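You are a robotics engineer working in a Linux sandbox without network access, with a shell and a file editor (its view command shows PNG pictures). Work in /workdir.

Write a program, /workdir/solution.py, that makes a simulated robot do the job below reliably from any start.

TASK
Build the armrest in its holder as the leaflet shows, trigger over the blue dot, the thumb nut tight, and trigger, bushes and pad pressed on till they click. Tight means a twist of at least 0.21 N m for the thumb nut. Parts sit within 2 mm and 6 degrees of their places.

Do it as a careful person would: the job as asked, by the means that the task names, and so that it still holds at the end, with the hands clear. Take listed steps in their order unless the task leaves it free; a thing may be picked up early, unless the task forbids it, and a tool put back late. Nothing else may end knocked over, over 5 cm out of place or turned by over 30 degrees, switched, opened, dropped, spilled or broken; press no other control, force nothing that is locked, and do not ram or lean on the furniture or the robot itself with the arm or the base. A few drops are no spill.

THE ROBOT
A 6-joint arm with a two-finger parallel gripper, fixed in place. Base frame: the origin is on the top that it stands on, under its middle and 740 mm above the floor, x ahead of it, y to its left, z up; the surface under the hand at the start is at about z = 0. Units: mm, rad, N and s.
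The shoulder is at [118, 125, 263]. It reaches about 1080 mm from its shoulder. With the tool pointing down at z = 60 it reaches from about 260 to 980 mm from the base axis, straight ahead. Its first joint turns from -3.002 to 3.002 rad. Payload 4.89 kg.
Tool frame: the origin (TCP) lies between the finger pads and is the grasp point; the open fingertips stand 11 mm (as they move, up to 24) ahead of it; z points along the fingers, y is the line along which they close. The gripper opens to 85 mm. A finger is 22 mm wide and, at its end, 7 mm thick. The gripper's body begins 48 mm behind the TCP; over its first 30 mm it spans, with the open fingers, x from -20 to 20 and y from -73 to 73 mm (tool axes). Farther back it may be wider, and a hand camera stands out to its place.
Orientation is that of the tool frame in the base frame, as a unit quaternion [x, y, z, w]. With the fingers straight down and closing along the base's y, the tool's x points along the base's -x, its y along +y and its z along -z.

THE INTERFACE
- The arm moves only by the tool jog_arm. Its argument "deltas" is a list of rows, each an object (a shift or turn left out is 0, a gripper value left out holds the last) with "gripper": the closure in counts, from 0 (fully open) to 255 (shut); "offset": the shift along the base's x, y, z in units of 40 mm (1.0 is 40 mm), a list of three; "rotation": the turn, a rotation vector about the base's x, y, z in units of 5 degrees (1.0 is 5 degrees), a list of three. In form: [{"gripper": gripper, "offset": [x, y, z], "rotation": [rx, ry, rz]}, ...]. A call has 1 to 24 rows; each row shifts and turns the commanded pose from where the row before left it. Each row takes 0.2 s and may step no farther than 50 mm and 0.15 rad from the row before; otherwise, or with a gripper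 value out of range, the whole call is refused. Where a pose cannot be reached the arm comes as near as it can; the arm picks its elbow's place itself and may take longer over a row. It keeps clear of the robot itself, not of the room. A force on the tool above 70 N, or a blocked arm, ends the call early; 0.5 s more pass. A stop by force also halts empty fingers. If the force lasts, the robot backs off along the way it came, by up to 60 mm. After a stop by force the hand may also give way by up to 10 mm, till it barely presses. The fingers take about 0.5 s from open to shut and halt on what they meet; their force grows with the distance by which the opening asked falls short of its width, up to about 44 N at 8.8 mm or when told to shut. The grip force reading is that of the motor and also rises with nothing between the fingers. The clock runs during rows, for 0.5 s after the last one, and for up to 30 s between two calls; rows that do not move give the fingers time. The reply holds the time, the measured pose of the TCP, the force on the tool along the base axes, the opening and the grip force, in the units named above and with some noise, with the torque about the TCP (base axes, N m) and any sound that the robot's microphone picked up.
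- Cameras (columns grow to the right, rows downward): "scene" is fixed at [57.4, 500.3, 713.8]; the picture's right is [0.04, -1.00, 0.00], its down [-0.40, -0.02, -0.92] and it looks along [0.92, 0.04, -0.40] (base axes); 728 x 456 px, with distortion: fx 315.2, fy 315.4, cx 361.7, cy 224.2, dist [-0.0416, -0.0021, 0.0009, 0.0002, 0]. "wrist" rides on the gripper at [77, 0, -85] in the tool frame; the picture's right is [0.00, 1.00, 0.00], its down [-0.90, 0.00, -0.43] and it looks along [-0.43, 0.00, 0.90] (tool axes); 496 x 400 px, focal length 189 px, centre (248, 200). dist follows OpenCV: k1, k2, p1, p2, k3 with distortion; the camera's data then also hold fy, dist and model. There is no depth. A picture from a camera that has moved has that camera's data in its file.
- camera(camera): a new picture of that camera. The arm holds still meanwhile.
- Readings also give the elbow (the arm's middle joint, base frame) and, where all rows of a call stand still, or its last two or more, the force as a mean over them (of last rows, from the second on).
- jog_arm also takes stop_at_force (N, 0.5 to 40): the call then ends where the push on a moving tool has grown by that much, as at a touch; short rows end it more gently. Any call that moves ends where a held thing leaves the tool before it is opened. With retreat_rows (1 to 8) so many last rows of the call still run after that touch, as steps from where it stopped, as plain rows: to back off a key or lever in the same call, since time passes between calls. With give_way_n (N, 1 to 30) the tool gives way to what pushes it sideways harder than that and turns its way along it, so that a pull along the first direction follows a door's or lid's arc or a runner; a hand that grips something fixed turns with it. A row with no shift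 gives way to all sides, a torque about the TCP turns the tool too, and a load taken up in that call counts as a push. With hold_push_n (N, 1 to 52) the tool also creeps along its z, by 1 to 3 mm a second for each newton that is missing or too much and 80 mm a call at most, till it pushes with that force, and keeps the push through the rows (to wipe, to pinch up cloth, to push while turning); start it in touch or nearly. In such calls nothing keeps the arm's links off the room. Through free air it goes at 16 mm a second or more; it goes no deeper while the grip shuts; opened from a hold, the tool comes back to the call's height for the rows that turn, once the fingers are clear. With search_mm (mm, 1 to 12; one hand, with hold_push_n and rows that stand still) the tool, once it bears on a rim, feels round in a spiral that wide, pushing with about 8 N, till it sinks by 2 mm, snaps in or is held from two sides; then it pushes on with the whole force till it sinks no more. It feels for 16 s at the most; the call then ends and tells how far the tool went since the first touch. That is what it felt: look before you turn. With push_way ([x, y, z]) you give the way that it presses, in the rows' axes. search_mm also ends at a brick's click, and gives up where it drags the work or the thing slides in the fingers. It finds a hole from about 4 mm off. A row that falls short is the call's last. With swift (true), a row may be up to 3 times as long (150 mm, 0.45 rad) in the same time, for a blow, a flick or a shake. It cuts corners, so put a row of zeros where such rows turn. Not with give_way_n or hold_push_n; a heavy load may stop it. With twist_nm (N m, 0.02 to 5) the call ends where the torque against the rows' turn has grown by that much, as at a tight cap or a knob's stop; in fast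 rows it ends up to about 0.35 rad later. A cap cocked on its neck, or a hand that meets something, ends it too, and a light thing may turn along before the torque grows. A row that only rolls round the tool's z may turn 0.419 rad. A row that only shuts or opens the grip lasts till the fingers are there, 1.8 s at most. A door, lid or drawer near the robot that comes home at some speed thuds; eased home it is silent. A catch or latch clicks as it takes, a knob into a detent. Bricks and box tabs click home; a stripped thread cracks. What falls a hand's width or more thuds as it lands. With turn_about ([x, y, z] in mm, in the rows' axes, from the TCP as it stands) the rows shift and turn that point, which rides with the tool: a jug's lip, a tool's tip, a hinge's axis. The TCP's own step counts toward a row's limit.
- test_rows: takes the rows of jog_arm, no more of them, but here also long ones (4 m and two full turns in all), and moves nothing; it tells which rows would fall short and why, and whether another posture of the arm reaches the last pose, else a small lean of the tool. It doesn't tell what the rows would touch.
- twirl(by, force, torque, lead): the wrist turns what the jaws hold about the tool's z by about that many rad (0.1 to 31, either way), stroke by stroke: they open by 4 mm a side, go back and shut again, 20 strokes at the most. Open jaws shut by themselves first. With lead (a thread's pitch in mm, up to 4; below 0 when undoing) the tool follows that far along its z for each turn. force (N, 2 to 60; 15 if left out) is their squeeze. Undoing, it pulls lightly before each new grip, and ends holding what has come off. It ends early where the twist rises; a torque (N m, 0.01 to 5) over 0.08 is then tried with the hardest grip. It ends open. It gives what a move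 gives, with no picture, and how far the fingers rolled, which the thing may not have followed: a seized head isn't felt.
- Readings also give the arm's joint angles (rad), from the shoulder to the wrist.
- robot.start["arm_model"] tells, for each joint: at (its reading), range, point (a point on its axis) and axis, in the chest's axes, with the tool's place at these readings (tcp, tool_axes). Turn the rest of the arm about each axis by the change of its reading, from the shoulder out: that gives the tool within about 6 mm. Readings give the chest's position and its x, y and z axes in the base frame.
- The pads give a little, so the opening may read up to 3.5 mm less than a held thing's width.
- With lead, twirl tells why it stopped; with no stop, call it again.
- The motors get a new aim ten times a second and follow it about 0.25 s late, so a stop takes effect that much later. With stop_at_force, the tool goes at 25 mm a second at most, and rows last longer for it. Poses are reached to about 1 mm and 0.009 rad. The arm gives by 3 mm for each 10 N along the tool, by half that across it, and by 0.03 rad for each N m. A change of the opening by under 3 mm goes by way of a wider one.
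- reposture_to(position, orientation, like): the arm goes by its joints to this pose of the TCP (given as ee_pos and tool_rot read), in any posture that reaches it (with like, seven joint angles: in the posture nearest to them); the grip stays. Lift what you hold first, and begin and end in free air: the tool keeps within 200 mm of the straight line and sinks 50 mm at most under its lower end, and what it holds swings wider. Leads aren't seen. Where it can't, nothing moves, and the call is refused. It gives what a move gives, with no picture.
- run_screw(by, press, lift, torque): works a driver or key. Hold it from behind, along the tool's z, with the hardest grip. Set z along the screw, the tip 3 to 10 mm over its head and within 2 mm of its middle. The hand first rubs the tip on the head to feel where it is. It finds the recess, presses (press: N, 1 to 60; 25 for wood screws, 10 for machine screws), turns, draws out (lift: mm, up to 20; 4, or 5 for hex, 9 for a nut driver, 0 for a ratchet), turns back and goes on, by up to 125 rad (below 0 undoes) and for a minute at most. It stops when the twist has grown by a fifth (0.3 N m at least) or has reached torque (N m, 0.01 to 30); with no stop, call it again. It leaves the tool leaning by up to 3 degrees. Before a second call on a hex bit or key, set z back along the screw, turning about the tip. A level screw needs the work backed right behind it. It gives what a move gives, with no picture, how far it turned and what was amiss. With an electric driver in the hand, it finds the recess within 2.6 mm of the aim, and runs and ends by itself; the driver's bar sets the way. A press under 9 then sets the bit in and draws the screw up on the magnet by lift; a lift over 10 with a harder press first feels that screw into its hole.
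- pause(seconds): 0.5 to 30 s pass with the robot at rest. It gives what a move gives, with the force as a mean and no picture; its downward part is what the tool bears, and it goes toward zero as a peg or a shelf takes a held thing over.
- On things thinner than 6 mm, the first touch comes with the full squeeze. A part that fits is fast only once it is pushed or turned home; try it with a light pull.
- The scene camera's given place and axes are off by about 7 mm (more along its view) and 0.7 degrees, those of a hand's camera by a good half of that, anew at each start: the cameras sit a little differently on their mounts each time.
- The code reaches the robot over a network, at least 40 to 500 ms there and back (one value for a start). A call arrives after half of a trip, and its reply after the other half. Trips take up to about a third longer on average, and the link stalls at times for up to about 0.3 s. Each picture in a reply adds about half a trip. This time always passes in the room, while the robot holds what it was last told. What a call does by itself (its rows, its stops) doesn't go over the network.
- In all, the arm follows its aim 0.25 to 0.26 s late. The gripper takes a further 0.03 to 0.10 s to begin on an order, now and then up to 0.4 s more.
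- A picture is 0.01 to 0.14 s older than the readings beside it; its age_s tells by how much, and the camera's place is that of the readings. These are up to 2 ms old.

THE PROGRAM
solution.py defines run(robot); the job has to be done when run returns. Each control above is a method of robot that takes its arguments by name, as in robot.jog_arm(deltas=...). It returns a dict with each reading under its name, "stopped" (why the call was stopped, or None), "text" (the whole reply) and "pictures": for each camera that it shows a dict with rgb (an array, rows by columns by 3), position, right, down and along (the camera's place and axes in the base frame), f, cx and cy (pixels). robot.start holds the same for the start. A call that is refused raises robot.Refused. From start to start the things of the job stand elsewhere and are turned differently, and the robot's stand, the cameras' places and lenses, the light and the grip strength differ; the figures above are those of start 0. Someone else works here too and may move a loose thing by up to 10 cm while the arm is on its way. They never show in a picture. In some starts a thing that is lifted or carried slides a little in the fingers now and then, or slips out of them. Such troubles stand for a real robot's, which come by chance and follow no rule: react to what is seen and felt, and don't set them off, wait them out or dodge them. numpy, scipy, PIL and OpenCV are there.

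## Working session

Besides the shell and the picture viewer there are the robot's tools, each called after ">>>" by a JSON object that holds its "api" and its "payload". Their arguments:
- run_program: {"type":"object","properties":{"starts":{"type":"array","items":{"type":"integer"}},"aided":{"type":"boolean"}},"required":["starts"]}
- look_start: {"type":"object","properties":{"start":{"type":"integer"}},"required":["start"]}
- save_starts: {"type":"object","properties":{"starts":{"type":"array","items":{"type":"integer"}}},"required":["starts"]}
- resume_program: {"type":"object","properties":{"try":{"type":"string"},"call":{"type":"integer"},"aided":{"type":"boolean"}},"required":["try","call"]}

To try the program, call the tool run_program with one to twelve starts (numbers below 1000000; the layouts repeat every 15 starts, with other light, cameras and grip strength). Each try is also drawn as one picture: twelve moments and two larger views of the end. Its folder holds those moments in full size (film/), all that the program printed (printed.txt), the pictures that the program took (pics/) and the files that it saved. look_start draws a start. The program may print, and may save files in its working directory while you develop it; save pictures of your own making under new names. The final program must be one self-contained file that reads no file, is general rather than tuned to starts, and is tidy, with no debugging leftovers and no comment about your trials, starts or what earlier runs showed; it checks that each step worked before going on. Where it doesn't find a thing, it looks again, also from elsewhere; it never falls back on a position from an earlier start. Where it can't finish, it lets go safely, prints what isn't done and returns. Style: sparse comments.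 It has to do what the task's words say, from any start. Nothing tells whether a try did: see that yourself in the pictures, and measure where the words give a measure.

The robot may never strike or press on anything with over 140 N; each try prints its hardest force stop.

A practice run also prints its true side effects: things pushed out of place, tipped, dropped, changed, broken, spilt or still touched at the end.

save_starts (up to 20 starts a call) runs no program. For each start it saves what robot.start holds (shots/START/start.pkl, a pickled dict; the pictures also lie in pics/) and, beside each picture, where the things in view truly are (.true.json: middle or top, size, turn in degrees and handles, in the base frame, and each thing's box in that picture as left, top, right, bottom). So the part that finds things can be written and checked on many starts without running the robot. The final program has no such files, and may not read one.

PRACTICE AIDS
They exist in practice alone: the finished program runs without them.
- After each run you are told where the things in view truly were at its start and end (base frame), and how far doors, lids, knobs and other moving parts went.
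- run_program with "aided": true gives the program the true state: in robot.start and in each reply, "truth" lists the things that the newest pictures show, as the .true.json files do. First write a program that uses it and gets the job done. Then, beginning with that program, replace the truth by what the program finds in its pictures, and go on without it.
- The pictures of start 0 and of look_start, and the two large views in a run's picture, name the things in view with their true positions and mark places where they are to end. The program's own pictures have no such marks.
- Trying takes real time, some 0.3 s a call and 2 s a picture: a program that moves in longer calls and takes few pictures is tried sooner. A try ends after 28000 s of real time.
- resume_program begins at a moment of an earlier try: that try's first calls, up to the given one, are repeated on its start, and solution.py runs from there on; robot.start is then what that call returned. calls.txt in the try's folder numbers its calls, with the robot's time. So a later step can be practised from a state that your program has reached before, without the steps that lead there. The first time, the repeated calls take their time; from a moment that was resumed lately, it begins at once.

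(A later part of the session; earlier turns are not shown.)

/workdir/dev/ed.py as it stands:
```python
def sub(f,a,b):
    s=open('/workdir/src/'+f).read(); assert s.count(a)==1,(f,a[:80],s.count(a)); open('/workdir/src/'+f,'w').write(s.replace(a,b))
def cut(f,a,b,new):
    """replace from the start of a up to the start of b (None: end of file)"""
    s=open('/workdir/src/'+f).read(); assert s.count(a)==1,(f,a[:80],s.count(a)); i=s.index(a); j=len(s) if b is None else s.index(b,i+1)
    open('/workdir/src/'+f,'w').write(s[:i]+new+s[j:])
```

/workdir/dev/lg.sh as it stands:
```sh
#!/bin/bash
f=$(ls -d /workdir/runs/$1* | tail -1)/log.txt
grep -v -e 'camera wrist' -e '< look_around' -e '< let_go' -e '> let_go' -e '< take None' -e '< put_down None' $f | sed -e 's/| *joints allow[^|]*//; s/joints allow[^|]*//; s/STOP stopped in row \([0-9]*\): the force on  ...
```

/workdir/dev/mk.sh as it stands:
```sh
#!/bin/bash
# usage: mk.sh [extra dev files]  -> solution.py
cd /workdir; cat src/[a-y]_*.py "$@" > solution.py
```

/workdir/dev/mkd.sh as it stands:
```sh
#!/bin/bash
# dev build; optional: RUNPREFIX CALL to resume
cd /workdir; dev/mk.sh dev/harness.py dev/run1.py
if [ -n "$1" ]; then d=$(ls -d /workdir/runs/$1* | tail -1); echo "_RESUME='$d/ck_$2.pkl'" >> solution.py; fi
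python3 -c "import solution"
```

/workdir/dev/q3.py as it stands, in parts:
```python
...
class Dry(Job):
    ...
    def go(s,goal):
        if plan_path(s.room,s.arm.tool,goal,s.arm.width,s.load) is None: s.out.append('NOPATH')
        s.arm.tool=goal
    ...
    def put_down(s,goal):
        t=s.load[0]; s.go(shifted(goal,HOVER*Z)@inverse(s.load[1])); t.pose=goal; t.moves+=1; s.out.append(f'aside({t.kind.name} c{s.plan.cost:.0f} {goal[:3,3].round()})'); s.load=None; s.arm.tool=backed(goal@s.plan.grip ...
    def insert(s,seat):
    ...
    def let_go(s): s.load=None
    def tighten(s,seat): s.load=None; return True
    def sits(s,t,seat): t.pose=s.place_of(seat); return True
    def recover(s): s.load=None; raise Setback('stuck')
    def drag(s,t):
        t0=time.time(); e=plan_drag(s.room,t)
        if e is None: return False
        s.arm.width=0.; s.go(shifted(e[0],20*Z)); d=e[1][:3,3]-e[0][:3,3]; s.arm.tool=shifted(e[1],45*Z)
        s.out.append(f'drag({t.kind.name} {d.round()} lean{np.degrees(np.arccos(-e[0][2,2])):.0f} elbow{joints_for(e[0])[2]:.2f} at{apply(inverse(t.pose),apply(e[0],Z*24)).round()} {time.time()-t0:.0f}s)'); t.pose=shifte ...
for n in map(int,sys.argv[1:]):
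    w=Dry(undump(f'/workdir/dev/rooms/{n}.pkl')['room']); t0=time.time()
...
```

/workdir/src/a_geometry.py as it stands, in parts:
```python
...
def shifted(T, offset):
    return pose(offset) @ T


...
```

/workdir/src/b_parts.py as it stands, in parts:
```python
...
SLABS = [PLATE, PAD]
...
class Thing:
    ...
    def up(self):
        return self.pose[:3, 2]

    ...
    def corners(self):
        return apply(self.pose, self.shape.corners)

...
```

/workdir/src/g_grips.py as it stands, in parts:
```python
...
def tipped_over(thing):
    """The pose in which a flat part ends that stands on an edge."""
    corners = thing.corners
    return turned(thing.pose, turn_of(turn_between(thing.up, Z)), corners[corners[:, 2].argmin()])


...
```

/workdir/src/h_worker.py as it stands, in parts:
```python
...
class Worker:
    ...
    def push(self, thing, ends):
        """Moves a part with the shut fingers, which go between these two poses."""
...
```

```bash
cd /workdir/dev; cat run1.py; python3 - <<'E'
from ed import *
cut('../dev/q3.py',"    def drag(s,t):","for n in map","""    def push(s,t,e):
        if e is None: return False
        s.arm.width=0.; s.go(shifted(e[0],20*Z)); d=e[1][:3,3]-e[0][:3,3]; s.arm.tool=shifted(e[1],45*Z)
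        s.out.append(f'push({t.kind.name} {d.round()} lean{np.degrees(np.arccos(-e[0][2,2])):.0f})'); t.pose=shifted(t.pose,d*.8); return True
""")
sub('../dev/q3.py',"def tighten(s,seat)","def tighten(s)")
sub('../dev/q3.py',"t.pose=goal; t.moves+=1;","t.pose=goal; t.pose=tipped_over(t) if t.kind in SLABS and t.up[2]>.2 else shifted(t.pose,-Z*t.corners[:,2].min()); t.moves+=1;")
E
ls rooms; (timeout 570 python3 q3.py 15 16 17 18 19 20 21 > /tmp/a.txt 2>&1 &  timeout 570 python3 q3.py 22 23 24 25 26 27 28 29 > /tmp/b.txt 2>&1; wait); cat /tmp/a.txt /tmp/b.txt
```

```text
_RESUME=None
def _desc(a):
    if isinstance(a,Thing): return f'<{a.kind.name} {pp(a.pose)}>'
    if isinstance(a,Kind): return a.name
    if isinstance(a,Seat): return f'seat({a.kind.name},{a.x})'
    if isinstance(a,Plan):
        g=a.grip; s=a.start@g.pose; e=a.goal@g.pose
        ln=lambda T: round(np.degrees(np.arccos(np.clip(-T[2,2],-1,1))))
        return f'Plan(c{a.cost:.1f} w{g.width} pt{g.point.tolist()} tcp{np.round(g.pose[:3,3],1).tolist()} lean{ln(s)}/{ln(e)} open{a.opening}/{a.release} goal{pp(a.goal)})'
    if isinstance(a,np.ndarray): return pp(a) if a.shape==(4,4) else str(np.round(a,1).tolist()) if a.size<7 else f'arr{a.shape}'
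    if isinstance(a,(list,tuple)): return f'[{len(a)}]' if len(a)>3 or any(isinstance(x,View) for x in a) else '['+','.join(_desc(x) for x in a)+']'
    if isinstance(a,(float,np.floating)): return f'{a:.2f}'
    if isinstance(a,(int,bool,str,np.bool_)) or a is None: return str(a)
    return type(a).__name__
_DEPTH=[0]
def _trace(owner,name,after=None,quiet=False):
    f=getattr(owner,name) if not isinstance(owner,dict) else owner[name]
    def g(*a,**k):
        args=a[1:] if not isinstance(owner,dict) else a
        if not quiet: log('  '*_DEPTH[0]+f'> {name}',' '.join(_desc(x) for x in args))
        _DEPTH[0]+=1; t0=_tm.process_time()
        try: r=f(*a,**k)
        except Setback as e:
            _DEPTH[0]-=1; log('  '*_DEPTH[0]+f'! {name} SETBACK {e}'); raise
        except Exception as e:
            _DEPTH[0]-=1
            if not getattr(e,'seen',0): e.seen=1; log('!! BUG',_tb.format_exc()); print('BUG',name,repr(e)[:100])
            raise
        _DEPTH[0]-=1
        x=after(r,*a) if after else ''
        log('  '*_DEPTH[0]+f'< {name}',_desc(r),x or '',f'cpu{_tm.process_time()-t0:.0f}')
        return r
    if isinstance(owner,dict): owner[name]=g
    else: setattr(owner,name,g)
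def _n(w): return '%03d'%w.arm.robot.n
def _a_recog(r,w,t,views,*a):
    overlay([t],views,f'o{_n(w)}_recog',w.room.things); return _desc(t)+f' support {edge_support(t,views,w.room.things):.2f}'
def _a_load(r,w):
    t,h=w.load; overlay([t],[r],f'o{_n(w)}_load',w.room.things); return f'held {pp(h)} nominal {pp(inverse(w.plan.grip.pose))} support {edge_support(t,[r],w.room.things):.2f}'
def _a_sits(r,w,t,seat,*a):
    overlay([t],_LAST[0],f'o{_n(w)}_sits',w.room.things); return _desc(t)+' off'+str(np.round(t.middle-apply(w.place_of(seat),t.shape.middle),1).tolist())+f' support {edge_support(t,_LAST[0],w.room.things):.2f}'
_LAST=[None]
def _a_around(r,*a): _LAST[0]=r
def _a_survey(r,w):
    log('walls',w.room.walls,'lens',w.lens.correction[:3,3])
    for t in w.room.things: log('   ',_desc(t))
def _a_step(r,w,seat):
    print(f'{seat.kind.name}@{w.arm.reply["clock"]:.0f}',end=' ')
for _nm in 'push study take put_down set_aside clear_way seek insert feel_in press_home tighten try_step recover clear_site let_go lose'.split():
    if hasattr(Job,_nm): _trace(Job,_nm)
_trace(Job,'recognise',_a_recog,True); _trace(Job,'check_load',_a_load,True); _trace(Job,'sits',_a_sits); _trace(Job,'survey',_a_survey)
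_trace(Job,'look_around',_a_around,True); _trace(Job,'plan_build',None,True); _trace(Job,'height',None,True)
_trace(Job,'follow',lambda r,w,b,*a:_desc(b),True); _trace(Job,'find_dot',lambda r,w,*a:f'{w.dot_seen} '+_desc(w.room.one(HOLDER)),True)
_trace(globals(),'plan_aside',None,True)
_do=Job.do_step
def _do_step(w,seat):
    w.arm.rest(1); p,w.plan=w.plan,None; todo=w.to_do; w.to_do=[LEAFLET_STEPS.index(s) for s in todo]; la=w.lost_at; w.lost_at={}
    checkpoint(w,seat.kind.name); w.to_do=todo; w.plan=p; w.lost_at=la
    _do(w,seat); _a_step(None,w,seat)
Job.do_step=_do_step
_run=run
def run(robot):
    try:
        if _RESUME:
            w=restore(_RESUME,robot); w.to_do=[LEAFLET_STEPS[i] for i in w.to_do]
            Job.survey=lambda s:None; fd=Job.find_dot; Job.find_dot=lambda s,v: v and fd(s,v)
            Job.__new__=staticmethod(lambda c,*a:w); Job.__init__=lambda s,r:None
            _run(w.robot)
        else: _run(Logged(robot))
    except Exception:
        log(_tb.format_exc()); print(_tb.format_exc()[-600:])
    print('cpu',round(_tm.process_time()))
15.pkl
16.pkl
17.pkl
18.pkl
19.pkl
20.pkl
21.pkl
22.pkl
23.pkl
24.pkl
25.pkl
26.pkl
27.pkl
28.pkl
29.pkl
0 61s aside(arm pad c1 [521. 336.   0.]) column:0 aside(sleeve c9 [309. 208.   0.]) sleeve:1 trigger:0 ball pl:6 ball pl:1 glide r:1 aside(swivel plate c23 [314. 212.  18.]) aside(swivel plate c11 [313. 214.  16.]) swivel :0 washer:2 NOPATH aside(thumb nut c9 [490. 486.   3.]) thumb n:0 pad bus:0 pad bus:0 arm pad:0
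1 20s push(arm pad [-120.    3.    4.] lean35) column:0 sleeve:4 aside(trigger c10 [414. 382.   0.]) trigger:0 ball pl:1 ball pl:1 glide r:1 swivel :0 washer:1 thumb n:0 pad bus:0 pad bus:0 aside(arm pad c6 [534. 292.   0.]) arm pad:0
2 21s aside(thumb nut c1 [418. 434.   0.]) aside(sleeve c1 [592. 402.   0.]) push(arm pad [-115.  -33.    4.] lean45) aside(arm pad c6 [328. 284.   0.]) column:8 sleeve:1 trigger:0 ball pl:1 ball pl:1 glide r:1 swivel :0 washer:1 thumb n:0 pad bus:0 pad bus:0 arm pad:0
3 9s aside(ball plunger c4 [ 331. -497.    0.]) aside(ball plunger c1 [543. 521.   0.]) aside(swivel plate c1 [394. 331.   0.]) column:0 sleeve:1 trigger:1 ball pl:1 ball pl:1 glide r:1 swivel :0 washer:1 thumb n:0 aside(pad bush c4 [458. 394.   0.]) pad bus:0 pad bus:0 arm pad:0
4 31s push(arm pad [-110.   48.    4.] lean45) push(arm pad [-110.   48.    4.] lean25) aside(arm pad c1 [ 903. -195.    0.]) column:3 sleeve:2 trigger:0 ball pl:1 ball pl:1 glide r:1 swivel :1 washer:1 aside(thumb nut c2 [585. 208.   0.]) thumb n:0 pad bus:1 pad bus:0 arm pad:0
5 21s aside(thumb nut c0 [ -10. -705.    0.]) aside(arm pad c1 [ 109. -614.    0.]) column:0 sleeve:1 trigger:0 ball pl:1 ball pl:1 glide r:1 swivel :1 washer:1 thumb n:0 pad bus:0 pad bus:0 arm pad:0
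6 16s aside(arm pad c8 [487. 421.   0.]) NOPATH column:8 sleeve:5 trigger:0 ball pl:1 ball pl:1 glide r:1 swivel :1 washer:1 thumb n:0 pad bus:1 pad bus:0 arm pad:0
7 17s aside(pad bush c0 [752.  34.   0.]) column:0 sleeve:1 trigger:1 ball pl:1 ball pl:1 glide r:3 swivel :1 washer:1 thumb n:2 pad bus:0 pad bus:0 arm pad:0
8 14s column:0 sleeve:1 aside(trigger c3 [475. 377.   0.]) trigger:0 ball pl:2 ball pl:1 glide r:1 swivel :0 washer:1 thumb n:0 pad bus:0 pad bus:2 arm pad:1
9 12s aside(pad bush c1 [568. 278.   0.]) column:0 sleeve:4 trigger:3 ball pl:1 ball pl:1 glide r:1 swivel :0 washer:1 thumb n:0 pad bus:0 pad bus:0 arm pad:3
10 44s aside(ball plunger c0 [455. 366.   0.]) push(arm pad [-117.  -27.    4.] lean35) push(arm pad [-117.  -27.    4.] lean25) aside(arm pad c3 [454. 186.   0.]) column:3 aside(sleeve c1 [660. 308.   0.]) sleeve:1 trigger:0 ball pl:1 ball pl:1 glide r:1 swivel :0 washer:1 thumb n:2 pad bus:0 pad bus:0 arm pad:0
11 14s aside(pad bush c0 [ 126. -602.    0.]) column:0 sleeve:1 trigger:3 ball pl:1 ball pl:1 glide r:1 swivel :0 washer:1 thumb n:0 pad bus:3 pad bus:0 aside(arm pad c5 [  66. -602.    0.]) arm pad:1
12 10s aside(arm pad c5 [538. 452.   0.]) column:5 sleeve:1 trigger:0 ball pl:3 ball pl:1 glide r:1 swivel :0 washer:1 thumb n:0 pad bus:1 pad bus:0 arm pad:0
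13 17s aside(arm pad c2 [594. 470.   0.]) column:0 aside(sleeve c9 [351. 404.   0.]) sleeve:1 trigger:3 ball pl:1 ball pl:1 glide r:1 swivel :0 washer:1 thumb n:5 pad bus:0 pad bus:1 arm pad:0
14 18s column:8 aside(sleeve c9 [563. 304.   0.]) sleeve:1 trigger:0 ball pl:2 ball pl:4 glide r:1 swivel :0 washer:1 thumb n:0 pad bus:0 pad bus:0 arm pad:3
```

```bash
cd /workdir; sh dev/mkd.sh; free -m; df -h /workdir | tail -1; du -sh runs
```

```text
               total        used        free      shared  buff/cache   available
Mem:            3984         363        3572          13         276        3621
Swap:              0           0           0
/dev/vda        252G  2.8G   79G   4% /
1.1G	runs
```

>>> {"api": "run_program", "payload": {"starts": [40,41,42,43,44,45,46,47]}}

```text
start 40: the program ran to its end; ended at 1487 s after 910 calls; force stops 1, the hardest at 99 N; side effects: none; picture: runs/027_start40/film.png
truly, at the start (base frame, mm): armrest sleeve middle [856.0, 142.0, 56.0], turned 4.0 degrees; ball plunger middle [725.0, -125.0, 8.0], turned -13.0 degrees; glide ring middle [468.0, 7.0, 26.0], turned -177.0 degrees; swivel plate middle [877.0, -75.0, 9.0], turned -96.0 degrees; steel washer middle [652.0, -58.0, 25.0], turned -177.0 degrees; height trigger middle [430.0, -78.0, 22.0], turned 170.0 degrees; thumb nut middle [754.0, 7.0, 11.0], turned -96.0 degrees; pad bush middle [394.0, -23.0, 8.0], turned 165.0 degrees; pad bush middle [621.0, 115.0, 8.0], turned -154.0 degrees; soft arm pad middle [1031.0, 225.0, 24.0], turned 101.0 degrees
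truly, at the end (base frame, mm): armrest column middle [810.0, 60.0, 68.0], turned 0.0 degrees; armrest sleeve middle [834.0, 60.0, 113.0], turned 180.0 degrees; ball plunger middle [1054.0, 97.0, 18.0], turned 56.0 degrees; ball plunger middle [782.0, 59.0, 143.0], turned 11.0 degrees; glide ring middle [468.0, 7.0, 26.0], turned -177.0 degrees; swivel plate middle [877.0, -75.0, 9.0], turned -96.0 degrees; steel washer middle [652.0, -58.0, 25.0], turned -177.0 degrees; height trigger middle [890.0, 60.0, 132.0], turned -179.0 degrees; thumb nut middle [754.0, 7.0, 11.0], turned -96.0 degrees; pad bush middle [394.0, -23.0, 8.0], turned 165.0 degrees; pad bush middle [621.0, 115.0, 8.0], turned -154.0 degrees; soft arm pad middle [513.0, 269.0, 15.0], turned 180.0 degrees; sleeve board middle [1084.0, 93.0, 19.0], turned -170.0 degrees
column@290 sleeve@374 trigger@424 ball plunger@485 Stopped: jog_arm was refused: row 1 steps farther than a row can; nothing moved. Not built in: ball plunger, glide ring, swivel plate, washer, thumb nut, pad bush, pad bush, arm pad
cpu 192

start 41: the program ran to its end; ended at 93 s after 36 calls; force stops 0; side effects: none; picture: runs/027_start41/film.png
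truly, at the start (base frame, mm): armrest column middle [420.0, 49.0, 72.0], turned 140.0 degrees; armrest sleeve middle [451.0, -192.0, 56.0], turned 54.0 degrees; ball plunger middle [220.0, -475.0, 8.0], turned 88.0 degrees; ball plunger middle [458.0, -687.0, 20.0], turned -52.0 degrees; glide ring middle [327.0, -663.0, 26.0], turned -89.0 degrees; swivel plate middle [513.0, -475.0, 21.0], turned 120.0 degrees; steel washer middle [398.0, -481.0, 25.0], turned -89.0 degrees; height trigger middle [362.0, -329.0, 22.0], turned -16.0 degrees; thumb nut middle [417.0, -737.0, 6.0], turned -152.0 degrees; pad bush middle [283.0, -626.0, 15.0], turned -16.0 degrees; pad bush middle [294.0, -401.0, 16.0], turned -53.0 degrees; soft arm pad middle [312.0, 42.0, 27.0], turned -86.0 degrees; spares carton middle [680.0, 100.0, 35.0], turned -86.0 degrees; sleeve board middle [353.0, -37.0, 19.0], turned -103.0 degrees; leaflet middle [679.0, -340.0, 133.0], turned -90.0 degrees
truly, at the end (base frame, mm): armrest column middle [420.0, 49.0, 72.0], turned 140.0 degrees; armrest sleeve middle [451.0, -192.0, 56.0], turned 54.0 degrees; ball plunger middle [220.0, -475.0, 8.0], turned 88.0 degrees; ball plunger middle [458.0, -687.0, 20.0], turned -52.0 degrees; glide ring middle [327.0, -663.0, 26.0], turned -89.0 degrees; swivel plate middle [513.0, -475.0, 21.0], turned 120.0 degrees; steel washer middle [398.0, -481.0, 25.0], turned -89.0 degrees; height trigger middle [362.0, -329.0, 22.0], turned -16.0 degrees; thumb nut middle [417.0, -737.0, 6.0], turned -152.0 degrees; pad bush middle [283.0, -626.0, 15.0], turned -16.0 degrees; pad bush middle [294.0, -401.0, 16.0], turned -53.0 degrees; soft arm pad middle [312.0, 42.0, 27.0], turned -86.0 degrees; small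 parts board middle [405.0, -571.0, 15.0], turned -89.0 degrees; grease tin middle [680.0, -780.0, 36.0], turned -90.0 degrees; leaflet middle [679.0, -340.0, 133.0], turned -90.0 degrees
BUG survey error("OpenCV(4.12.0) /io/opencv/modules/imgproc/src/imgwarp.cpp:1713: error: (-215:Assertion failed
Stopped: OpenCV(4.12.0) /io/opencv/modules/imgproc/src/imgwarp.cpp:1713: error: (-215:Assertion failed) dst.cols < SHRT_MAX && dst.rows < SHRT_MAX && src.cols < SHRT_MAX && src.rows < SHRT_MAX in function 'remap'
. Not built in: column, sleeve, trigger, ball plunger, ball plunger, glide ring, swivel plate, washer, thumb nut, pad bush, pad bush, arm pad
cpu 27

start 42: the program ran to its end; ended at 898 s after 476 calls; force stops 0; side effects: none; picture: runs/027_start42/film.png
truly, at the start (base frame, mm): armrest column middle [1097.0, 166.0, 72.0], turned 85.0 degrees; armrest sleeve middle [810.0, 91.0, 56.0], turned 55.0 degrees; ball plunger middle [555.0, -21.0, 20.0], turned -61.0 degrees; glide ring middle [497.0, 172.0, 26.0], turned 178.0 degrees; swivel plate middle [660.0, 268.0, 9.0], turned -60.0 degrees; steel washer middle [674.0, 91.0, 25.0], turned 178.0 degrees; height trigger middle [612.0, 138.0, 34.0], turned -180.0 degrees; pad bush middle [494.0, 296.0, 8.0], turned -73.0 degrees; pad bush middle [505.0, 224.0, 8.0], turned 172.0 degrees; soft arm pad middle [1038.0, 311.0, 21.0], turned -163.0 degrees; leaflet middle [717.0, -147.0, 133.0], turned -180.0 degrees; grease tin middle [370.0, -180.0, 36.0], turned 180.0 degrees
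truly, at the end (base frame, mm): armrest column middle [810.0, 210.0, 68.0], turned 0.0 degrees; armrest sleeve middle [834.0, 210.0, 113.0], turned -180.0 degrees; soft arm pad middle [811.0, 210.0, 170.0], turned -179.0 degrees; small parts board middle [584.0, 89.0, 15.0], turned 178.0 degrees; sleeve board middle [1066.0, 165.0, 19.0], turned -176.0 degrees; leaflet middle [717.0, -147.0, 133.0], turned -180.0 degrees
column@219 sleeve@270 trigger@319 ball plunger@384 ball plunger@428 glide ring@470 swivel plate@510 washer@558 thumb nut@750 pad bush@802 pad bush@849 arm pad@897 The armrest is built.
cpu 67

start 43: the program ran to its end; ended at 1008 s after 514 calls; force stops 0; side effects: none; picture: runs/027_start43/film.png
truly, at the start (base frame, mm): armrest column middle [803.0, 78.0, 60.0], turned -130.0 degrees; armrest sleeve middle [1121.0, 136.0, 68.0], turned -78.0 degrees; ball plunger middle [547.0, 75.0, 20.0], turned 171.0 degrees; ball plunger middle [626.0, 79.0, 20.0], turned -110.0 degrees; glide ring middle [499.0, 214.0, 26.0], turned 175.0 degrees; swivel plate middle [911.0, 49.0, 9.0], turned 83.0 degrees; steel washer middle [672.0, 124.0, 25.0], turned 175.0 degrees; height trigger middle [450.0, 231.0, 22.0], turned 37.0 degrees; thumb nut middle [910.0, 212.0, 12.0], turned -33.0 degrees; pad bush middle [734.0, 180.0, 8.0], turned -121.0 degrees; pad bush middle [576.0, 263.0, 8.0], turned -104.0 degrees; soft arm pad middle [811.0, 331.0, 19.0], turned -178.0 degrees; grease tin middle [420.0, -130.0, 36.0], turned 180.0 degrees; leaflet middle [860.0, -129.0, 133.0], turned 180.0 degrees; small parts board middle [582.0, 127.0, 15.0], turned 175.0 degrees
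truly, at the end (base frame, mm): armrest column middle [860.0, 260.0, 68.0], turned 179.0 degrees; armrest sleeve middle [884.0, 260.0, 113.0], turned 179.0 degrees; swivel plate middle [860.0, 260.0, 157.0], turned 180.0 degrees; soft arm pad middle [860.0, 260.0, 170.0], turned 180.0 degrees; sleeve board middle [1122.0, 214.0, 19.0], turned -180.0 degrees; small parts board middle [582.0, 127.0, 15.0], turned 175.0 degrees; leaflet middle [860.0, -129.0, 133.0], turned 180.0 degrees
column@233 sleeve@327 trigger@386 ball plunger@436 ball plunger@482 glide ring@528 swivel plate@578 washer@624 thumb nut@823 pad bush@872 pad bush@954 arm pad@1007 The armrest is built.
cpu 81

start 44: the program ran to its end; ended at 1851 s after 819 calls; force stops 0; side effects: none; picture: runs/027_start44/film.png
truly, at the start (base frame, mm): armrest column middle [1120.0, 115.0, 72.0], turned 75.0 degrees; armrest sleeve middle [1098.0, -95.0, 68.0], turned 95.0 degrees; ball plunger middle [730.0, 123.0, 8.0], turned 81.0 degrees; glide ring middle [446.0, 56.0, 26.0], turned 179.0 degrees; swivel plate middle [532.0, -101.0, 33.0], turned 179.0 degrees; steel washer middle [624.0, -24.0, 25.0], turned 179.0 degrees; height trigger middle [888.0, -77.0, 22.0], turned -151.0 degrees; thumb nut middle [508.0, -175.0, 6.0], turned 162.0 degrees; pad bush middle [578.0, 137.0, 8.0], turned -136.0 degrees; pad bush middle [577.0, -161.0, 8.0], turned 18.0 degrees; soft arm pad middle [1005.0, 125.0, 26.0], turned -114.0 degrees; grease tin middle [370.0, -330.0, 36.0], turned 180.0 degrees; leaflet middle [685.0, -310.0, 133.0], turned -179.0 degrees; small parts board middle [534.0, -26.0, 15.0], turned 179.0 degrees
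truly, at the end (base frame, mm): armrest column middle [810.0, 60.0, 68.0], turned 0.0 degrees; armrest sleeve middle [834.0, 60.0, 113.0], turned 180.0 degrees; swivel plate middle [810.0, 59.0, 157.0], turned 180.0 degrees; soft arm pad middle [810.0, 59.0, 170.0], turned 180.0 degrees; sleeve board middle [1070.0, 10.0, 19.0], turned -179.0 degrees; small parts board middle [534.0, -26.0, 15.0], turned 179.0 degrees; leaflet middle [685.0, -310.0, 133.0], turned -179.0 degrees
column@923 sleeve@1037 trigger@1097 ball plunger@1175 ball plunger@1304 glide ring@1357 swivel plate@1410 washer@1460 thumb nut@1669 pad bush@1726 pad bush@1787 arm pad@1849 The armrest is built.
cpu 174

start 45: the program ran to its end; ended at 10713 s after 1251 calls; force stops 0; side effects: none; picture: runs/027_start45/film.png
truly, at the start (base frame, mm): armrest column middle [901.0, -75.0, 60.0], turned 26.0 degrees; armrest sleeve middle [1112.0, 74.0, 68.0], turned -68.0 degrees; ball plunger middle [732.0, 157.0, 8.0], turned 80.0 degrees; ball plunger middle [724.0, 32.0, 20.0], turned -9.0 degrees; glide ring middle [504.0, 111.0, 26.0], turned -176.0 degrees; swivel plate middle [722.0, -80.0, 17.0], turned -176.0 degrees; steel washer middle [689.0, 49.0, 25.0], turned -176.0 degrees; height trigger middle [603.0, 164.0, 22.0], turned -91.0 degrees; thumb nut middle [731.0, 216.0, 13.0], turned -147.0 degrees; pad bush middle [498.0, -84.0, 20.0], turned -13.0 degrees; pad bush middle [687.0, 221.0, 8.0], turned 150.0 degrees; soft arm pad middle [909.0, 195.0, 24.0], turned -75.0 degrees; small parts board middle [600.0, 38.0, 15.0], turned -176.0 degrees; grease tin middle [370.0, -230.0, 36.0], turned 180.0 degrees; leaflet middle [788.0, -231.0, 133.0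], turned -180.0 degrees
truly, at the end (base frame, mm): armrest column middle [810.0, 160.0, 68.0], turned 0.0 degrees; armrest sleeve middle [834.0, 160.0, 113.0], turned -180.0 degrees; ball plunger middle [782.0, 160.0, 143.0], turned -12.0 degrees; swivel plate middle [811.0, 159.0, 157.0], turned 179.0 degrees; height trigger middle [890.0, 160.0, 132.0], turned 179.0 degrees; thumb nut middle [811.0, 159.0, 163.0], turned 31.0 degrees; pad bush middle [498.0, -84.0, 20.0], turned -13.0 degrees; pad bush middle [687.0, 221.0, 8.0], turned 150.0 degrees; soft arm pad middle [695.0, 403.0, 15.0], turned 0.0 degrees; small parts board middle [600.0, 38.0, 15.0], turned -176.0 degrees; sleeve board middle [1048.0, 109.0, 19.0], turned -175.0 degrees; leaflet middle [788.0, -231.0, 133.0], turned -180.0 degrees
column@328 sleeve@427 trigger@482 ball plunger@578 ball plunger@685 glide ring@728 swivel plate@891 washer@938 Stopped: the thumb nut does not sit right. Not built in: thumb nut, pad bush, pad bush, arm pad
cpu 174

start 46: the program ran to its end; ended at 885 s after 479 calls; force stops 0; side effects: none; picture: runs/027_start46/film.png
truly, at the start (base frame, mm): armrest column middle [865.0, -39.0, 60.0], turned 6.0 degrees; armrest sleeve middle [1067.0, 175.0, 56.0], turned 171.0 degrees; ball plunger middle [462.0, 156.0, 8.0], turned -121.0 degrees; glide ring middle [480.0, 95.0, 26.0], turned -180.0 degrees; swivel plate middle [394.0, 15.0, 16.0], turned 154.0 degrees; steel washer middle [660.0, 20.0, 25.0], turned -180.0 degrees; height trigger middle [720.0, 35.0, 8.0], turned 80.0 degrees; thumb nut middle [573.0, 150.0, 6.0], turned -124.0 degrees; pad bush middle [497.0, -91.0, 20.0], turned -38.0 degrees; pad bush middle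 [720.0, -72.0, 8.0], turned 115.0 degrees; soft arm pad middle [1080.0, -23.0, 27.0], turned -61.0 degrees; small parts board middle [570.0, 15.0, 15.0], turned -180.0 degrees
truly, at the end (base frame, mm): armrest column middle [810.0, 110.0, 68.0], turned 0.0 degrees; armrest sleeve middle [834.0, 110.0, 113.0], turned -180.0 degrees; swivel plate middle [810.0, 110.0, 157.0], turned 179.0 degrees; soft arm pad middle [810.0, 110.0, 170.0], turned -1.0 degrees; sleeve board middle [1009.0, 21.0, 19.0], turned -178.0 degrees; small parts board middle [569.0, 15.0, 15.0], turned -180.0 degrees; leaflet middle [824.0, -258.0, 133.0], turned -179.0 degrees
column@181 sleeve@239 trigger@320 ball plunger@365 ball plunger@406 glide ring@446 swivel plate@492 washer@551 thumb nut@744 pad bush@788 pad bush@837 arm pad@884 The armrest is built.
cpu 77

start 47: the program ran to its end; ended at 946 s after 495 calls; force stops 0; side effects: none; picture: runs/027_start47/film.png
truly, at the start (base frame, mm): armrest column middle [810.0, 75.0, 11.0], turned 86.0 degrees; armrest sleeve middle [908.0, 149.0, 69.0], turned -158.0 degrees; ball plunger middle [718.0, 108.0, 8.0], turned 42.0 degrees; ball plunger middle [684.0, 202.0, 8.0], turned -35.0 degrees; glide ring middle [448.0, 93.0, 26.0], turned -171.0 degrees; swivel plate middle [790.0, -83.0, 9.0], turned -173.0 degrees; steel washer middle [637.0, 48.0, 25.0], turned -171.0 degrees; height trigger middle [545.0, -54.0, 34.0], turned -23.0 degrees; thumb nut middle [754.0, 153.0, 14.0], turned 81.0 degrees; pad bush middle [488.0, 211.0, 8.0], turned -2.0 degrees; pad bush middle [730.0, 45.0, 8.0], turned -127.0 degrees; soft arm pad middle [1077.0, 294.0, 23.0], turned -41.0 degrees; small parts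 board middle [549.0, 28.0, 15.0], turned -171.0 degrees
truly, at the end (base frame, mm): armrest column middle [743.0, 41.0, 11.0], turned 31.0 degrees; armrest sleeve middle [808.0, 64.0, 31.0], turned -115.0 degrees; ball plunger middle [718.0, 108.0, 8.0], turned 42.0 degrees; ball plunger middle [684.0, 202.0, 8.0], turned -35.0 degrees; glide ring middle [448.0, 93.0, 26.0], turned -171.0 degrees; swivel plate middle [790.0, -83.0, 9.0], turned -173.0 degrees; steel washer middle [637.0, 48.0, 25.0], turned -171.0 degrees; height trigger middle [545.0, -54.0, 34.0], turned -23.0 degrees; thumb nut middle [418.0, 435.0, 6.0], turned 118.0 degrees; pad bush middle [488.0, 211.0, 8.0], turned -2.0 degrees; pad bush middle [707.0, 29.0, 8.0], turned -100.0 degrees; soft arm pad middle [1050.0, 277.0, 22.0], turned 0.0 degrees; leaflet middle [897.0, -230.0, 133.0], turned -179.0 degrees; small parts board middle [549.0, 28.0, 15.0], turned -171.0 degrees; sleeve board middle [1029.0, 148.0, 19.0], turned 178.0 degrees
Stopped: the column is not to be found. Not built in: column, sleeve, trigger, ball plunger, ball plunger, glide ring, swivel plate, washer, thumb nut, pad bush, pad bush, arm pad
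cpu 168
```

```bash
cd /workdir; grep -A22 'BUG' runs/027_start41/log.txt | head -40; sh dev/lg.sh 027_start40 220 | sed -n '/checkpoint ball plunger/,$p' | awk '/checkpoint ball/{n++} n>=2' | head -150
```

```text
!! BUG Traceback (most recent call last):
  File "solution.py", line 2407, in g
    try: r=f(*a,**k)
           ~^^^^^^^^
  File "solution.py", line 1816, in survey
    enter(finder, kind)
    ~~~~~^^^^^^^^^^^^^^
  File "solution.py", line 1799, in enter
    thing, merit = finder.search(kind)
                   ~~~~~~~~~~~~~^^^^^^
  File "solution.py", line 1144, in search
    rough = rough_poses(kind, evidence, self.room, centre, radius)
  File "solution.py", line 1046, in rough_poses
    values = probe.score(evidence, spots + rest[:3, 3], rest[:3, :3])
  File "solution.py", line 1022, in score
    return evidence.at(places[:, None] + self.points @ np.swapaxes(R, -1, -2)) @ self.weights
           ~~~~~~~~~~~^^^^^^^^^^^^^^^^^^^^^^^^^^^^^^^^^^^^^^^^^^^^^^^^^^^^^^^^
  File "solution.py", line 990, in at
    total += cv2.remap(image, u * scale, v * scale, cv2.INTER_LINEAR) * cv2.merge([share, share])
             ~~~~~~~~~^^^^^^^^^^^^^^^^^^^^^^^^^^^^^^^^^^^^^^^^^^^^^^^
cv2.error: OpenCV(4.12.0) /io/opencv/modules/imgproc/src/imgwarp.cpp:1713: error: (-215:Assertion failed) dst.cols < SHRT_MAX && dst.rows < SHRT_MAX && src.cols < SHRT_MAX && src.rows < SHRT_MAX in function 'remap'


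==== checkpoint ball plunger after call 277 cpu 75
> try_step seat(ball plunger,28.0)
> study <ball plunger [681.42,371.52,5.47] up[-30.6,48.3]+ yaw-37.8>
#278 9r d=[-103.2,319.3,-138.1] g0 -> t489.0 p[645.9,395.5,42.4] F[-0.5,-0.3,0.3] w85.2 
#280 20r d=[65.6,-18,0.8] g0 -> t493.7 p[712.1,377.1,43.3] F[0.1,-0.3,0.3] w85.2 
< recognise True <ball plunger [681.44,371.5,5.83] up[-30,48.8]- yaw160.8> support 0.70 cpu1
< study [2] cpu1
< plan_build None cpu1
> set_aside <ball plunger [681.44,371.5,5.83] up[-30,48.8]- yaw160.8> [2]
< plan_aside Plan(c14.0 w12 pt[0,0,8] tcp[-20.6,0,8] lean0/0 open30.0/30.0 goal[726.94,355.85,6.33] up[-43.9,36.8]+ yaw76.6) cpu1
> take <ball plunger [681.44,371.5,5.83] up[-30,48.8]- yaw160.8> Plan(c14.0 w12 pt[0,0,8] tcp[-20.6,0,8] lean0/0 open30.0/30.0 goal[726.94,355.85,6.33] up[-43.9,36.8]+ yaw76.6) [2]
#282 16r d=[-35.2,0.8,18.2] g0 -> t499.5 p[677.4,378.7,61.9] F[0.6,-0.9,-0.2] w85.2 
#283 1r d=[0,0,0] g164 -> t500.6 p[677.5,378.7,62] F[-0.1,0.2,-0.1] w30.4 
#285 2r d=[-0.7,-0.8,-5.4] g164 -> t501.7 p[675.7,377.3,57.4] F[0.8,-0.1,0.4] w30.4 
#286 6r d=[1.1,0.6,-28.8] g164 {'saf': 6} -> t503.5 p[678,377.3,27] F[0.2,-0.2,-0.1] w30.4 
#287 2r d=[-1.2,0.6,-0.4] g164 -> t504.5 p[676.4,378.9,27] F[-0.3,0,0.1] w30.4 
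#288 1r d=[0.2,-0.5,-0.2] g164 -> t505.2 p[676.5,377.7,25.7] F[-0.4,0.3,0] w30.4 
#289 1r d=[0.1,0.1,0.3] g164 -> t506.0 p[677.3,377.9,26.6] F[0.2,0.7,1.7] w30.4 
#290 1r d=[0,0,0] g255 -> t507.0 p[677.3,378,26.6] F[0.1,0.6,1.2] w12.0 gf24.2 
#291 2r d=[0,0,0] g255 -> t507.9 p[677.2,378,26.6] F[0.2,0,0.5] w12.0 gf24.7 
#292 4r d=[0,0,25] g255 {'saf': 20} -> t509.5 p[677.2,377.8,51.5] F[-1.1,-0.5,-0.2] w12.0 gf25.1 
> put_down [726.94,355.85,6.33] up[-43.9,36.8]+ yaw76.6
#293 5r d=[43.5,-17.4,0.6] g255 -> t511.1 p[720.7,359.2,52.7] F[0.6,-0.2,0.5] w12.0 gf24.7 
< check_load View held [7.78,0,20.58] up[-57.3,0]+ yaw-0.0 nominal [8,0,20.6] up[-57.3,0]- yaw180.0 support 0.53
#295 2r d=[0,1.2,-13.6] g255 -> t512.3 p[720.5,360.4,38.9] F[-0.3,-0.1,-0.4] w11.6 gf25.1 
#296 5r d=[0,0,-15] g255 {'saf': 4} -> t514.1 p[720.1,361.4,26.7] F[0.5,-0.1,1.4] w11.6 gf25.3 STOPF5| 
#297 1r d=[0,0,0] g164 -> t515.1 p[720.1,361.4,26.6] F[-0.4,-0.3,0.3] w30.9 
#298 3r d=[0,0.1,35] g164 -> t516.2 p[719.9,361.4,62.1] F[0.2,0.7,0.3] w30.9 
< set_aside True cpu1
< try_step False cpu2
> try_step seat(ball plunger,28.0)
> study <ball plunger [726.46,356.79,6.02] up[-44,36.7]- yaw-50.0>
#299 1r d=[0,0,0] g0 -> t517.4 p[719.9,361.4,61.9] F[-0.4,-1.2,0.8] w84.5 
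#300 2r d=[-29.6,17.1,-18.8] g0 -> t518.5 p[690.7,378.9,43.7] F[0.2,0.9,0.5] w84.5 
#302 20r d=[64.1,-17.6,-0.6] g0 -> t523.3 p[753.8,360.1,42.4] F[-0.7,0.1,0.4] w84.5 
< recognise True <ball plunger [716.79,364.45,5.83] up[44.7,-35.9]- yaw-41.5> support 0.76
< study [2] cpu1
< plan_build None 
> clear_way <ball plunger [716.79,364.45,5.83] up[44.7,-35.9]- yaw-41.5> [838,61.1,135.1] function
< plan_build None 
< plan_build None 
< plan_build None 
< clear_way False cpu1
> set_aside <ball plunger [716.79,364.45,5.83] up[44.7,-35.9]- yaw-41.5> [2]
< plan_aside Plan(c13.7 w12 pt[0,0,8] tcp[-20.6,0,8] lean0/0 open30.0/30.0 goal[300.88,353.64,6.33] up[9.9,56.4]+ yaw16.6) 
> take <ball plunger [716.79,364.45,5.83] up[44.7,-35.9]- yaw-41.5> Plan(c13.7 w12 pt[0,0,8] tcp[-20.6,0,8] lean0/0 open30.0/30.0 goal[300.88,353.64,6.33] up[9.9,56.4]+ yaw16.6) [2]
#304 6r d=[-31.1,-1.1,19.1] g0 -> t527.8 p[723.4,359.5,61.8] F[-0.7,0.1,0.2] w84.5 
#305 1r d=[0,0,0] g164 -> t529.0 p[723.5,359.4,61.7] F[0.4,0,-0.4] w30.8 
#307 2r d=[-0.9,-0.4,-5.2] g164 -> t530.0 p[722.7,359.6,57.2] F[-0.8,0,0.2] w30.8 
#308 6r d=[-0.1,-0.6,-28.7] g164 {'saf': 6} -> t531.8 p[722.6,358.6,28] F[-0.5,0.2,0.3] w30.8 
#309 2r d=[0,0.4,-1.5] g164 -> t532.8 p[722.2,358.5,25.8] F[-0.2,0.1,-0.2] w30.8 
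#310 1r d=[0.2,0.3,0.4] g164 -> t533.5 p[722.3,358.7,27.1] F[-0.2,0.1,-0.1] w30.8 
#311 1r d=[0.1,0.1,-0.2] g164 -> t534.3 p[722.4,358.6,26] F[-0.1,0,0.5] w30.8 
#312 1r d=[0,0,0] g255 -> t535.3 p[722.4,359.3,26] F[0.9,-0.5,-0.3] w12.0 gf25.1 
#313 2r d=[0,0,0] g255 -> t536.3 p[722.4,359.3,26] F[-0.7,0.1,-1] w12.0 gf24.4 
#314 4r d=[0,0,25] g255 {'saf': 20} -> t537.8 p[722.3,360.3,50.9] F[-0.2,-0.7,-1.3] w12.0 gf24.7 
> put_down [300.88,353.64,6.33] up[9.9,56.4]+ yaw16.6
#315 18r d=[-420.4,0.9,0.6] g255 -> t542.1 p[301.4,361.3,52.3] F[0.7,-0.8,0.3] w12.0 gf24.7 
< check_load View held [7.87,0,19.94] up[-57.3,0]- yaw-180.0 nominal [8,0,20.6] up[-57.3,0]- yaw180.0 support 0.47
#317 2r d=[0.5,-0.3,-14] g255 -> t543.2 p[302.4,360.5,38.6] F[-0.8,-0.2,0] w12.0 gf24.6 
#318 5r d=[0,0,-15] g255 {'saf': 4} -> t544.9 p[303.5,359.8,25.7] F[-0.1,-0.2,-0.4] w11.5 gf25.3 STOPF5| 
#319 1r d=[0,0,0] g164 -> t545.9 p[303.5,359.8,25.6] F[0,1,0.4] w30.9 
#320 3r d=[0.2,0,35] g164 -> t547.1 p[303,360.3,61] F[0.3,0.4,-0.3] w30.9 
< set_aside True cpu1
< try_step False cpu3
> try_step seat(ball plunger,28.0)
> study <ball plunger [302.41,352.47,5.67] up[9.9,56.4]+ yaw145.9>
#321 1r d=[0,0,0] g0 -> t548.2 p[302.9,360.2,60.7] F[0.2,-0.6,-0.7] w85.0 
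#322 2r d=[0.5,33.9,-17.9] g0 -> t549.5 p[303.7,393.8,42.3] F[0.1,-1,-0.5] w85.0 
#324 20r d=[17,-64.2,0.5] g0 -> t554.2 p[321.3,329.6,43.6] F[0.9,0.2,0] w85.0 
< recognise True <ball plunger [301,352.98,5.83] up[9.6,56.5]+ yaw-108.6> support 0.73
< study [2] cpu1
< plan_build None cpu1
> clear_way <ball plunger [301,352.98,5.83] up[9.6,56.5]+ yaw-108.6> [838,61.1,135.1] function
< plan_build None cpu1
< plan_build None cpu1
< plan_build None cpu1
< clear_way False cpu2
> set_aside <ball plunger [301,352.98,5.83] up[9.6,56.5]+ yaw-108.6> [2]
< plan_aside Plan(c9.1 w12 pt[0,0,10.5] tcp[-16.8,0,24.6] lean60/30 open30.0/30.0 goal[722,360,2.7] yaw20.0) 
> take <ball plunger [301,352.98,5.83] up[9.6,56.5]+ yaw-108.6> Plan(c9.1 w12 pt[0,0,10.5] tcp[-16.8,0,24.6] lean60/30 open30.0/30.0 goal[722,360,2.7] yaw20.0) [2]
#326 24r d=[-11.4,77.1,-3.4] g0 -> t563.2 p[308.8,406.7,39.3] F[0.1,-0.7,0] w85.0 
#327 1r d=[0,0,0] g164 -> t564.4 p[308.7,406.6,39.4] F[-0.3,-0.7,0.4] w29.9 
#329 2r d=[0.3,-4.3,-1.6] g164 -> t565.5 p[309.4,402.7,37.8] F[-0.6,-0.3,-0.3] w29.9 
#330 6r d=[-4.4,-24.3,-14.1] g164 {'saf': 6} -> t567.2 p[305.6,377.1,23.8] F[0.1,-0.1,-0.1] w29.9 
#331 2r d=[-0.9,-0.4,-1.1] g164 -> t568.2 p[305.4,377.3,22.8] F[0.1,-0.2,0.5] w29.9 
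#332 1r d=[-0.3,-0.3,0] g164 -> t569.0 p[304.2,377.2,23.5] F[-0.2,0.1,-0.3] w29.9 
#333 1r d=[0.2,-0.2,-0.3] g164 -> t569.7 p[304.1,377.2,23.4] F[-0.1,0.2,-0.5] w29.9 
#334 1r d=[0,0,0] g255 -> t570.7 p[304.1,377.2,23.4] F[0.1,-0.6,-1] w12.4 gf24.7 
#335 2r d=[0,0,0] g255 -> t571.7 p[304.1,377.2,23.4] F[-1,0.3,-0.4] w12.4 gf25.1 
#336 4r d=[0,0,25] g255 {'saf': 20} -> t573.2 p[304.3,377.1,48] F[-0.1,0.7,-0.4] w12.4 gf25.0 
> put_down [722,360,2.7] yaw20.0
#337 24r d=[409.6,-20.7,122.5] g255 -> t578.8 p[713.1,355.1,169.7] F[0.2,-0.5,-0.3] w11.6 gf24.3 
#338 3r d=[-8.6,-2.8,-117.7] g255 -> t579.9 p[703.9,352.2,50.9] F[0.4,-0.1,-0.5] w11.6 gf24.6 
< check_load View held [-2.58,0,30.4] up[-28.6,0]- yaw180.0 nominal [-2.25,0,29.69] up[-28.6,0]- yaw180.0 support 0.59
#340 2r d=[1.4,1.4,-11] g255 -> t581.1 p[706,355,40] F[-0.6,0.1,-0.2] w11.6 gf25.3 
#341 5r d=[0,0,-15] g255 {'saf': 4} -> t582.6 p[706.4,354.9,26.8] F[0.2,0.1,0.9] w11.6 gf25.0 
#342 1r d=[0,0,0] g164 -> t583.6 p[706.3,354.9,26.8] F[1.5,0.1,-0.7] w30.9 
#343 3r d=[-16.4,-5.9,30.4] g164 -> t584.8 p[689.6,349.8,56.8] F[-0.1,0.8,-0.4] w30.9 
< set_aside True 
< try_step False cpu4
> try_step seat(ball plunger,28.0)
> study <ball plunger [723.11,361.2,1.6] up[0,0.3]+ yaw20.1>
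#344 1r d=[0,0,0] g0 -> t586.0 p[689.8,349.1,56.9] F[-0.8,-0.3,-0.1] w84.7 
#345 3r d=[62.9,29,-10.5] g0 -> t587.3 p[754.3,378.6,46.7] F[-1.4,-0.1,0.5] w84.7 
#347 20r d=[-66.1,-17.8,-0.3] g0 -> t592.0 p[686.7,360.2,45.2] F[-0.3,-0.7,0.7] w84.7 
< recognise True <ball plunger [721.89,360.65,-0.3] yaw-12.3> support 0.68 cpu1
< study [2] cpu1
< plan_build Plan(c0.6 w12 pt[0,0,8] tcp[0,0,28.6] lean0/0 open30.0/30.0 goal[838,61.08,140.15] up[0.1,-0.3]+ yaw1.1) 
> take <ball plunger [721.89,360.65,-0.3] yaw-12.3> Plan(c0.6 w12 pt[0,0,8] tcp[0,0,28.6] lean0/0 open30.0/30.0 goal[838,61.08,140.15] up[0.1,-0.3]+ yaw1.1) [2]
#349 21r d=[34.8,0,18.2] g0 -> t597.6 p[721.4,360.3,64.2] F[-0.1,-0.2,-0.2] w84.7 
#350 1r d=[0,0,0] g164 -> t599.1 p[721.3,360.3,64] F[-0.4,0.2,-0.4] w30.8 
#352 2r d=[0.3,-0.1,-5.5] g164 -> t600.3 p[721.8,360.3,58.5] F[-0.2,-0.1,0.9] w30.8 
#353 6r d=[-0.2,-0.1,-28] g164 {'saf': 6} -> t602.0 p[722.1,359.4,30.6] F[1.2,0.3,0.7] w30.8 
#354 2r d=[-0.5,0.8,-2.1] g164 -> t603.0 p[721,360.5,28.5] F[-0.5,0.6,-0.3] w30.8 
#355 1r d=[0.3,-0.2,0] g164 -> t603.8 p[721,360.5,28.5] F[0.3,0.6,0.5] w30.8 
#356 1r d=[0.2,-0.1,0] g164 -> t604.5 p[721.8,360.5,28.4] F[0.6,0.4,0] w30.8 
#357 1r d=[0,0,0] g255 -> t605.7 p[721.9,360.1,27.9] F[0,0.1,-0.4] w11.9 gf24.4 
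#358 2r d=[0,0,0] g255 -> t606.7 p[721.9,360.1,27.9] F[0,0.1,0.4] w11.9 gf25.1 
#359 4r d=[0,0,25] g255 {'saf': 20} -> t608.2 p[721.5,360.2,52.3] F[-0.2,0.7,0.4] w11.9 gf25.4 
> insert seat(ball plunger,28.0)
#360 11r d=[116.5,-299.7,145.2] g255 -> t610.9 p[837.5,76.2,219.8] F[0.4,0.6,0.1] w0.3 gf20.9 STOP stopped in row 10: the held thing left the tool; the commanded pose is | heard: thud
> lose <ball plunger [837.62,76.97,191.14] up[-0.1,-0.7]+ yaw2.7> [837.6,76.9,198.8]
< lose None 
! insert SETBACK the ball plunger slipped out of the fingers
! try_step SETBACK the ball plunger slipped out of the fingers
> recover 
< recover None 
> try_step seat(ball plunger,28.0)
> seek ball plunger
#361 1r d=[0,0,0] g0 -> t612.2 p[837.4,77.4,219.8] F[-0.5,0.1,0.1] w85.0 
#362 12r d=[-18.9,62.5,-98.3] g0 -> t615.6 p[819.5,140.9,122.4] F[0,-0.5,1.2] w85.0 
#364 24r d=[47.8,12.6,25.6] g0 -> t621.3 p[868.9,151.4,147.3] F[-0.6,-0.3,0.6] w85.0 
#365 1r d=[-11.3,-13.6,-26.5] g0 -> t622.2 p[853.8,138,120.4] F[-0.7,-0.6,-0.5] w85.0 
#367 24r d=[15.2,38.8,79.8] g0 -> t628.2 p[870.5,177.8,200.5] F[-0.9,-0.1,0.2] w85.0 
#368 17r d=[-31.8,-21.6,-86.5] g0 -> t632.2 p[838.8,154.9,113.7] F[-0.7,0.1,-0.3] w85.0 
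#370 2r d=[30.6,-33.4,-59.1] g0 -> t635.4 p[869.7,123.5,55.1] F[-0.3,-0.6,0] w85.0 
#372 21r d=[-16.2,57.6,12] g0 -> t640.3 p[852.7,180.7,67.5] F[-0.6,0.2,-0.7] w85.0 
< recognise True <ball plunger [865.22,141.91,5.83] up[33.1,-46.8]- yaw-58.6> support 0.75
< seek <ball plunger [865.22,141.91,5.83] up[33.1,-46.8]- yaw-58.6> cpu3
> study <ball plunger [865.22,141.91,5.83] up[33.1,-46.8]- yaw-58.6>
#374 1r d=[0.7,0.1,-0.4] g0 -> t642.4 p[852.8,180.9,66.4] F[0.2,-0.4,0] w85.0 
#376 21r d=[16.5,-59.7,-11.8] g0 -> t647.3 p[869.1,119.5,54.4] F[-0.7,0.1,-0.5] w85.0 
< recognise True <ball plunger [865.54,142.49,6.42] up[32.1,-47.4]- yaw-120.2> support 0.75 cpu1
< study [2] cpu1
< plan_build None 
> set_aside <ball plunger [865.54,142.49,6.42] up[32.1,-47.4]- yaw-120.2> [2]
< plan_aside Plan(c15.7 w12 pt[0,0,8] tcp[-20.9,0,6.5] lean13/15 open30.0/30.0 goal[300.88,353.64,6.33] up[9.9,56.4]+ yaw16.6) cpu1
> take <ball plunger [865.54,142.49,6.42] up[32.1,-47.4]- yaw-120.2> Plan(c15.7 w12 pt[0,0,8] tcp[-20.9,0,6.5] lean13/15 open30.0/30.0 goal[300.88,353.64,6.33] up[9.9,56.4]+ yaw16.6) [2]
#378 6r d=[-4.3,23.2,6.9] g0 -> t650.8 p[865.8,144,62.2] F[0.4,0,-0.5] w85.0 
```

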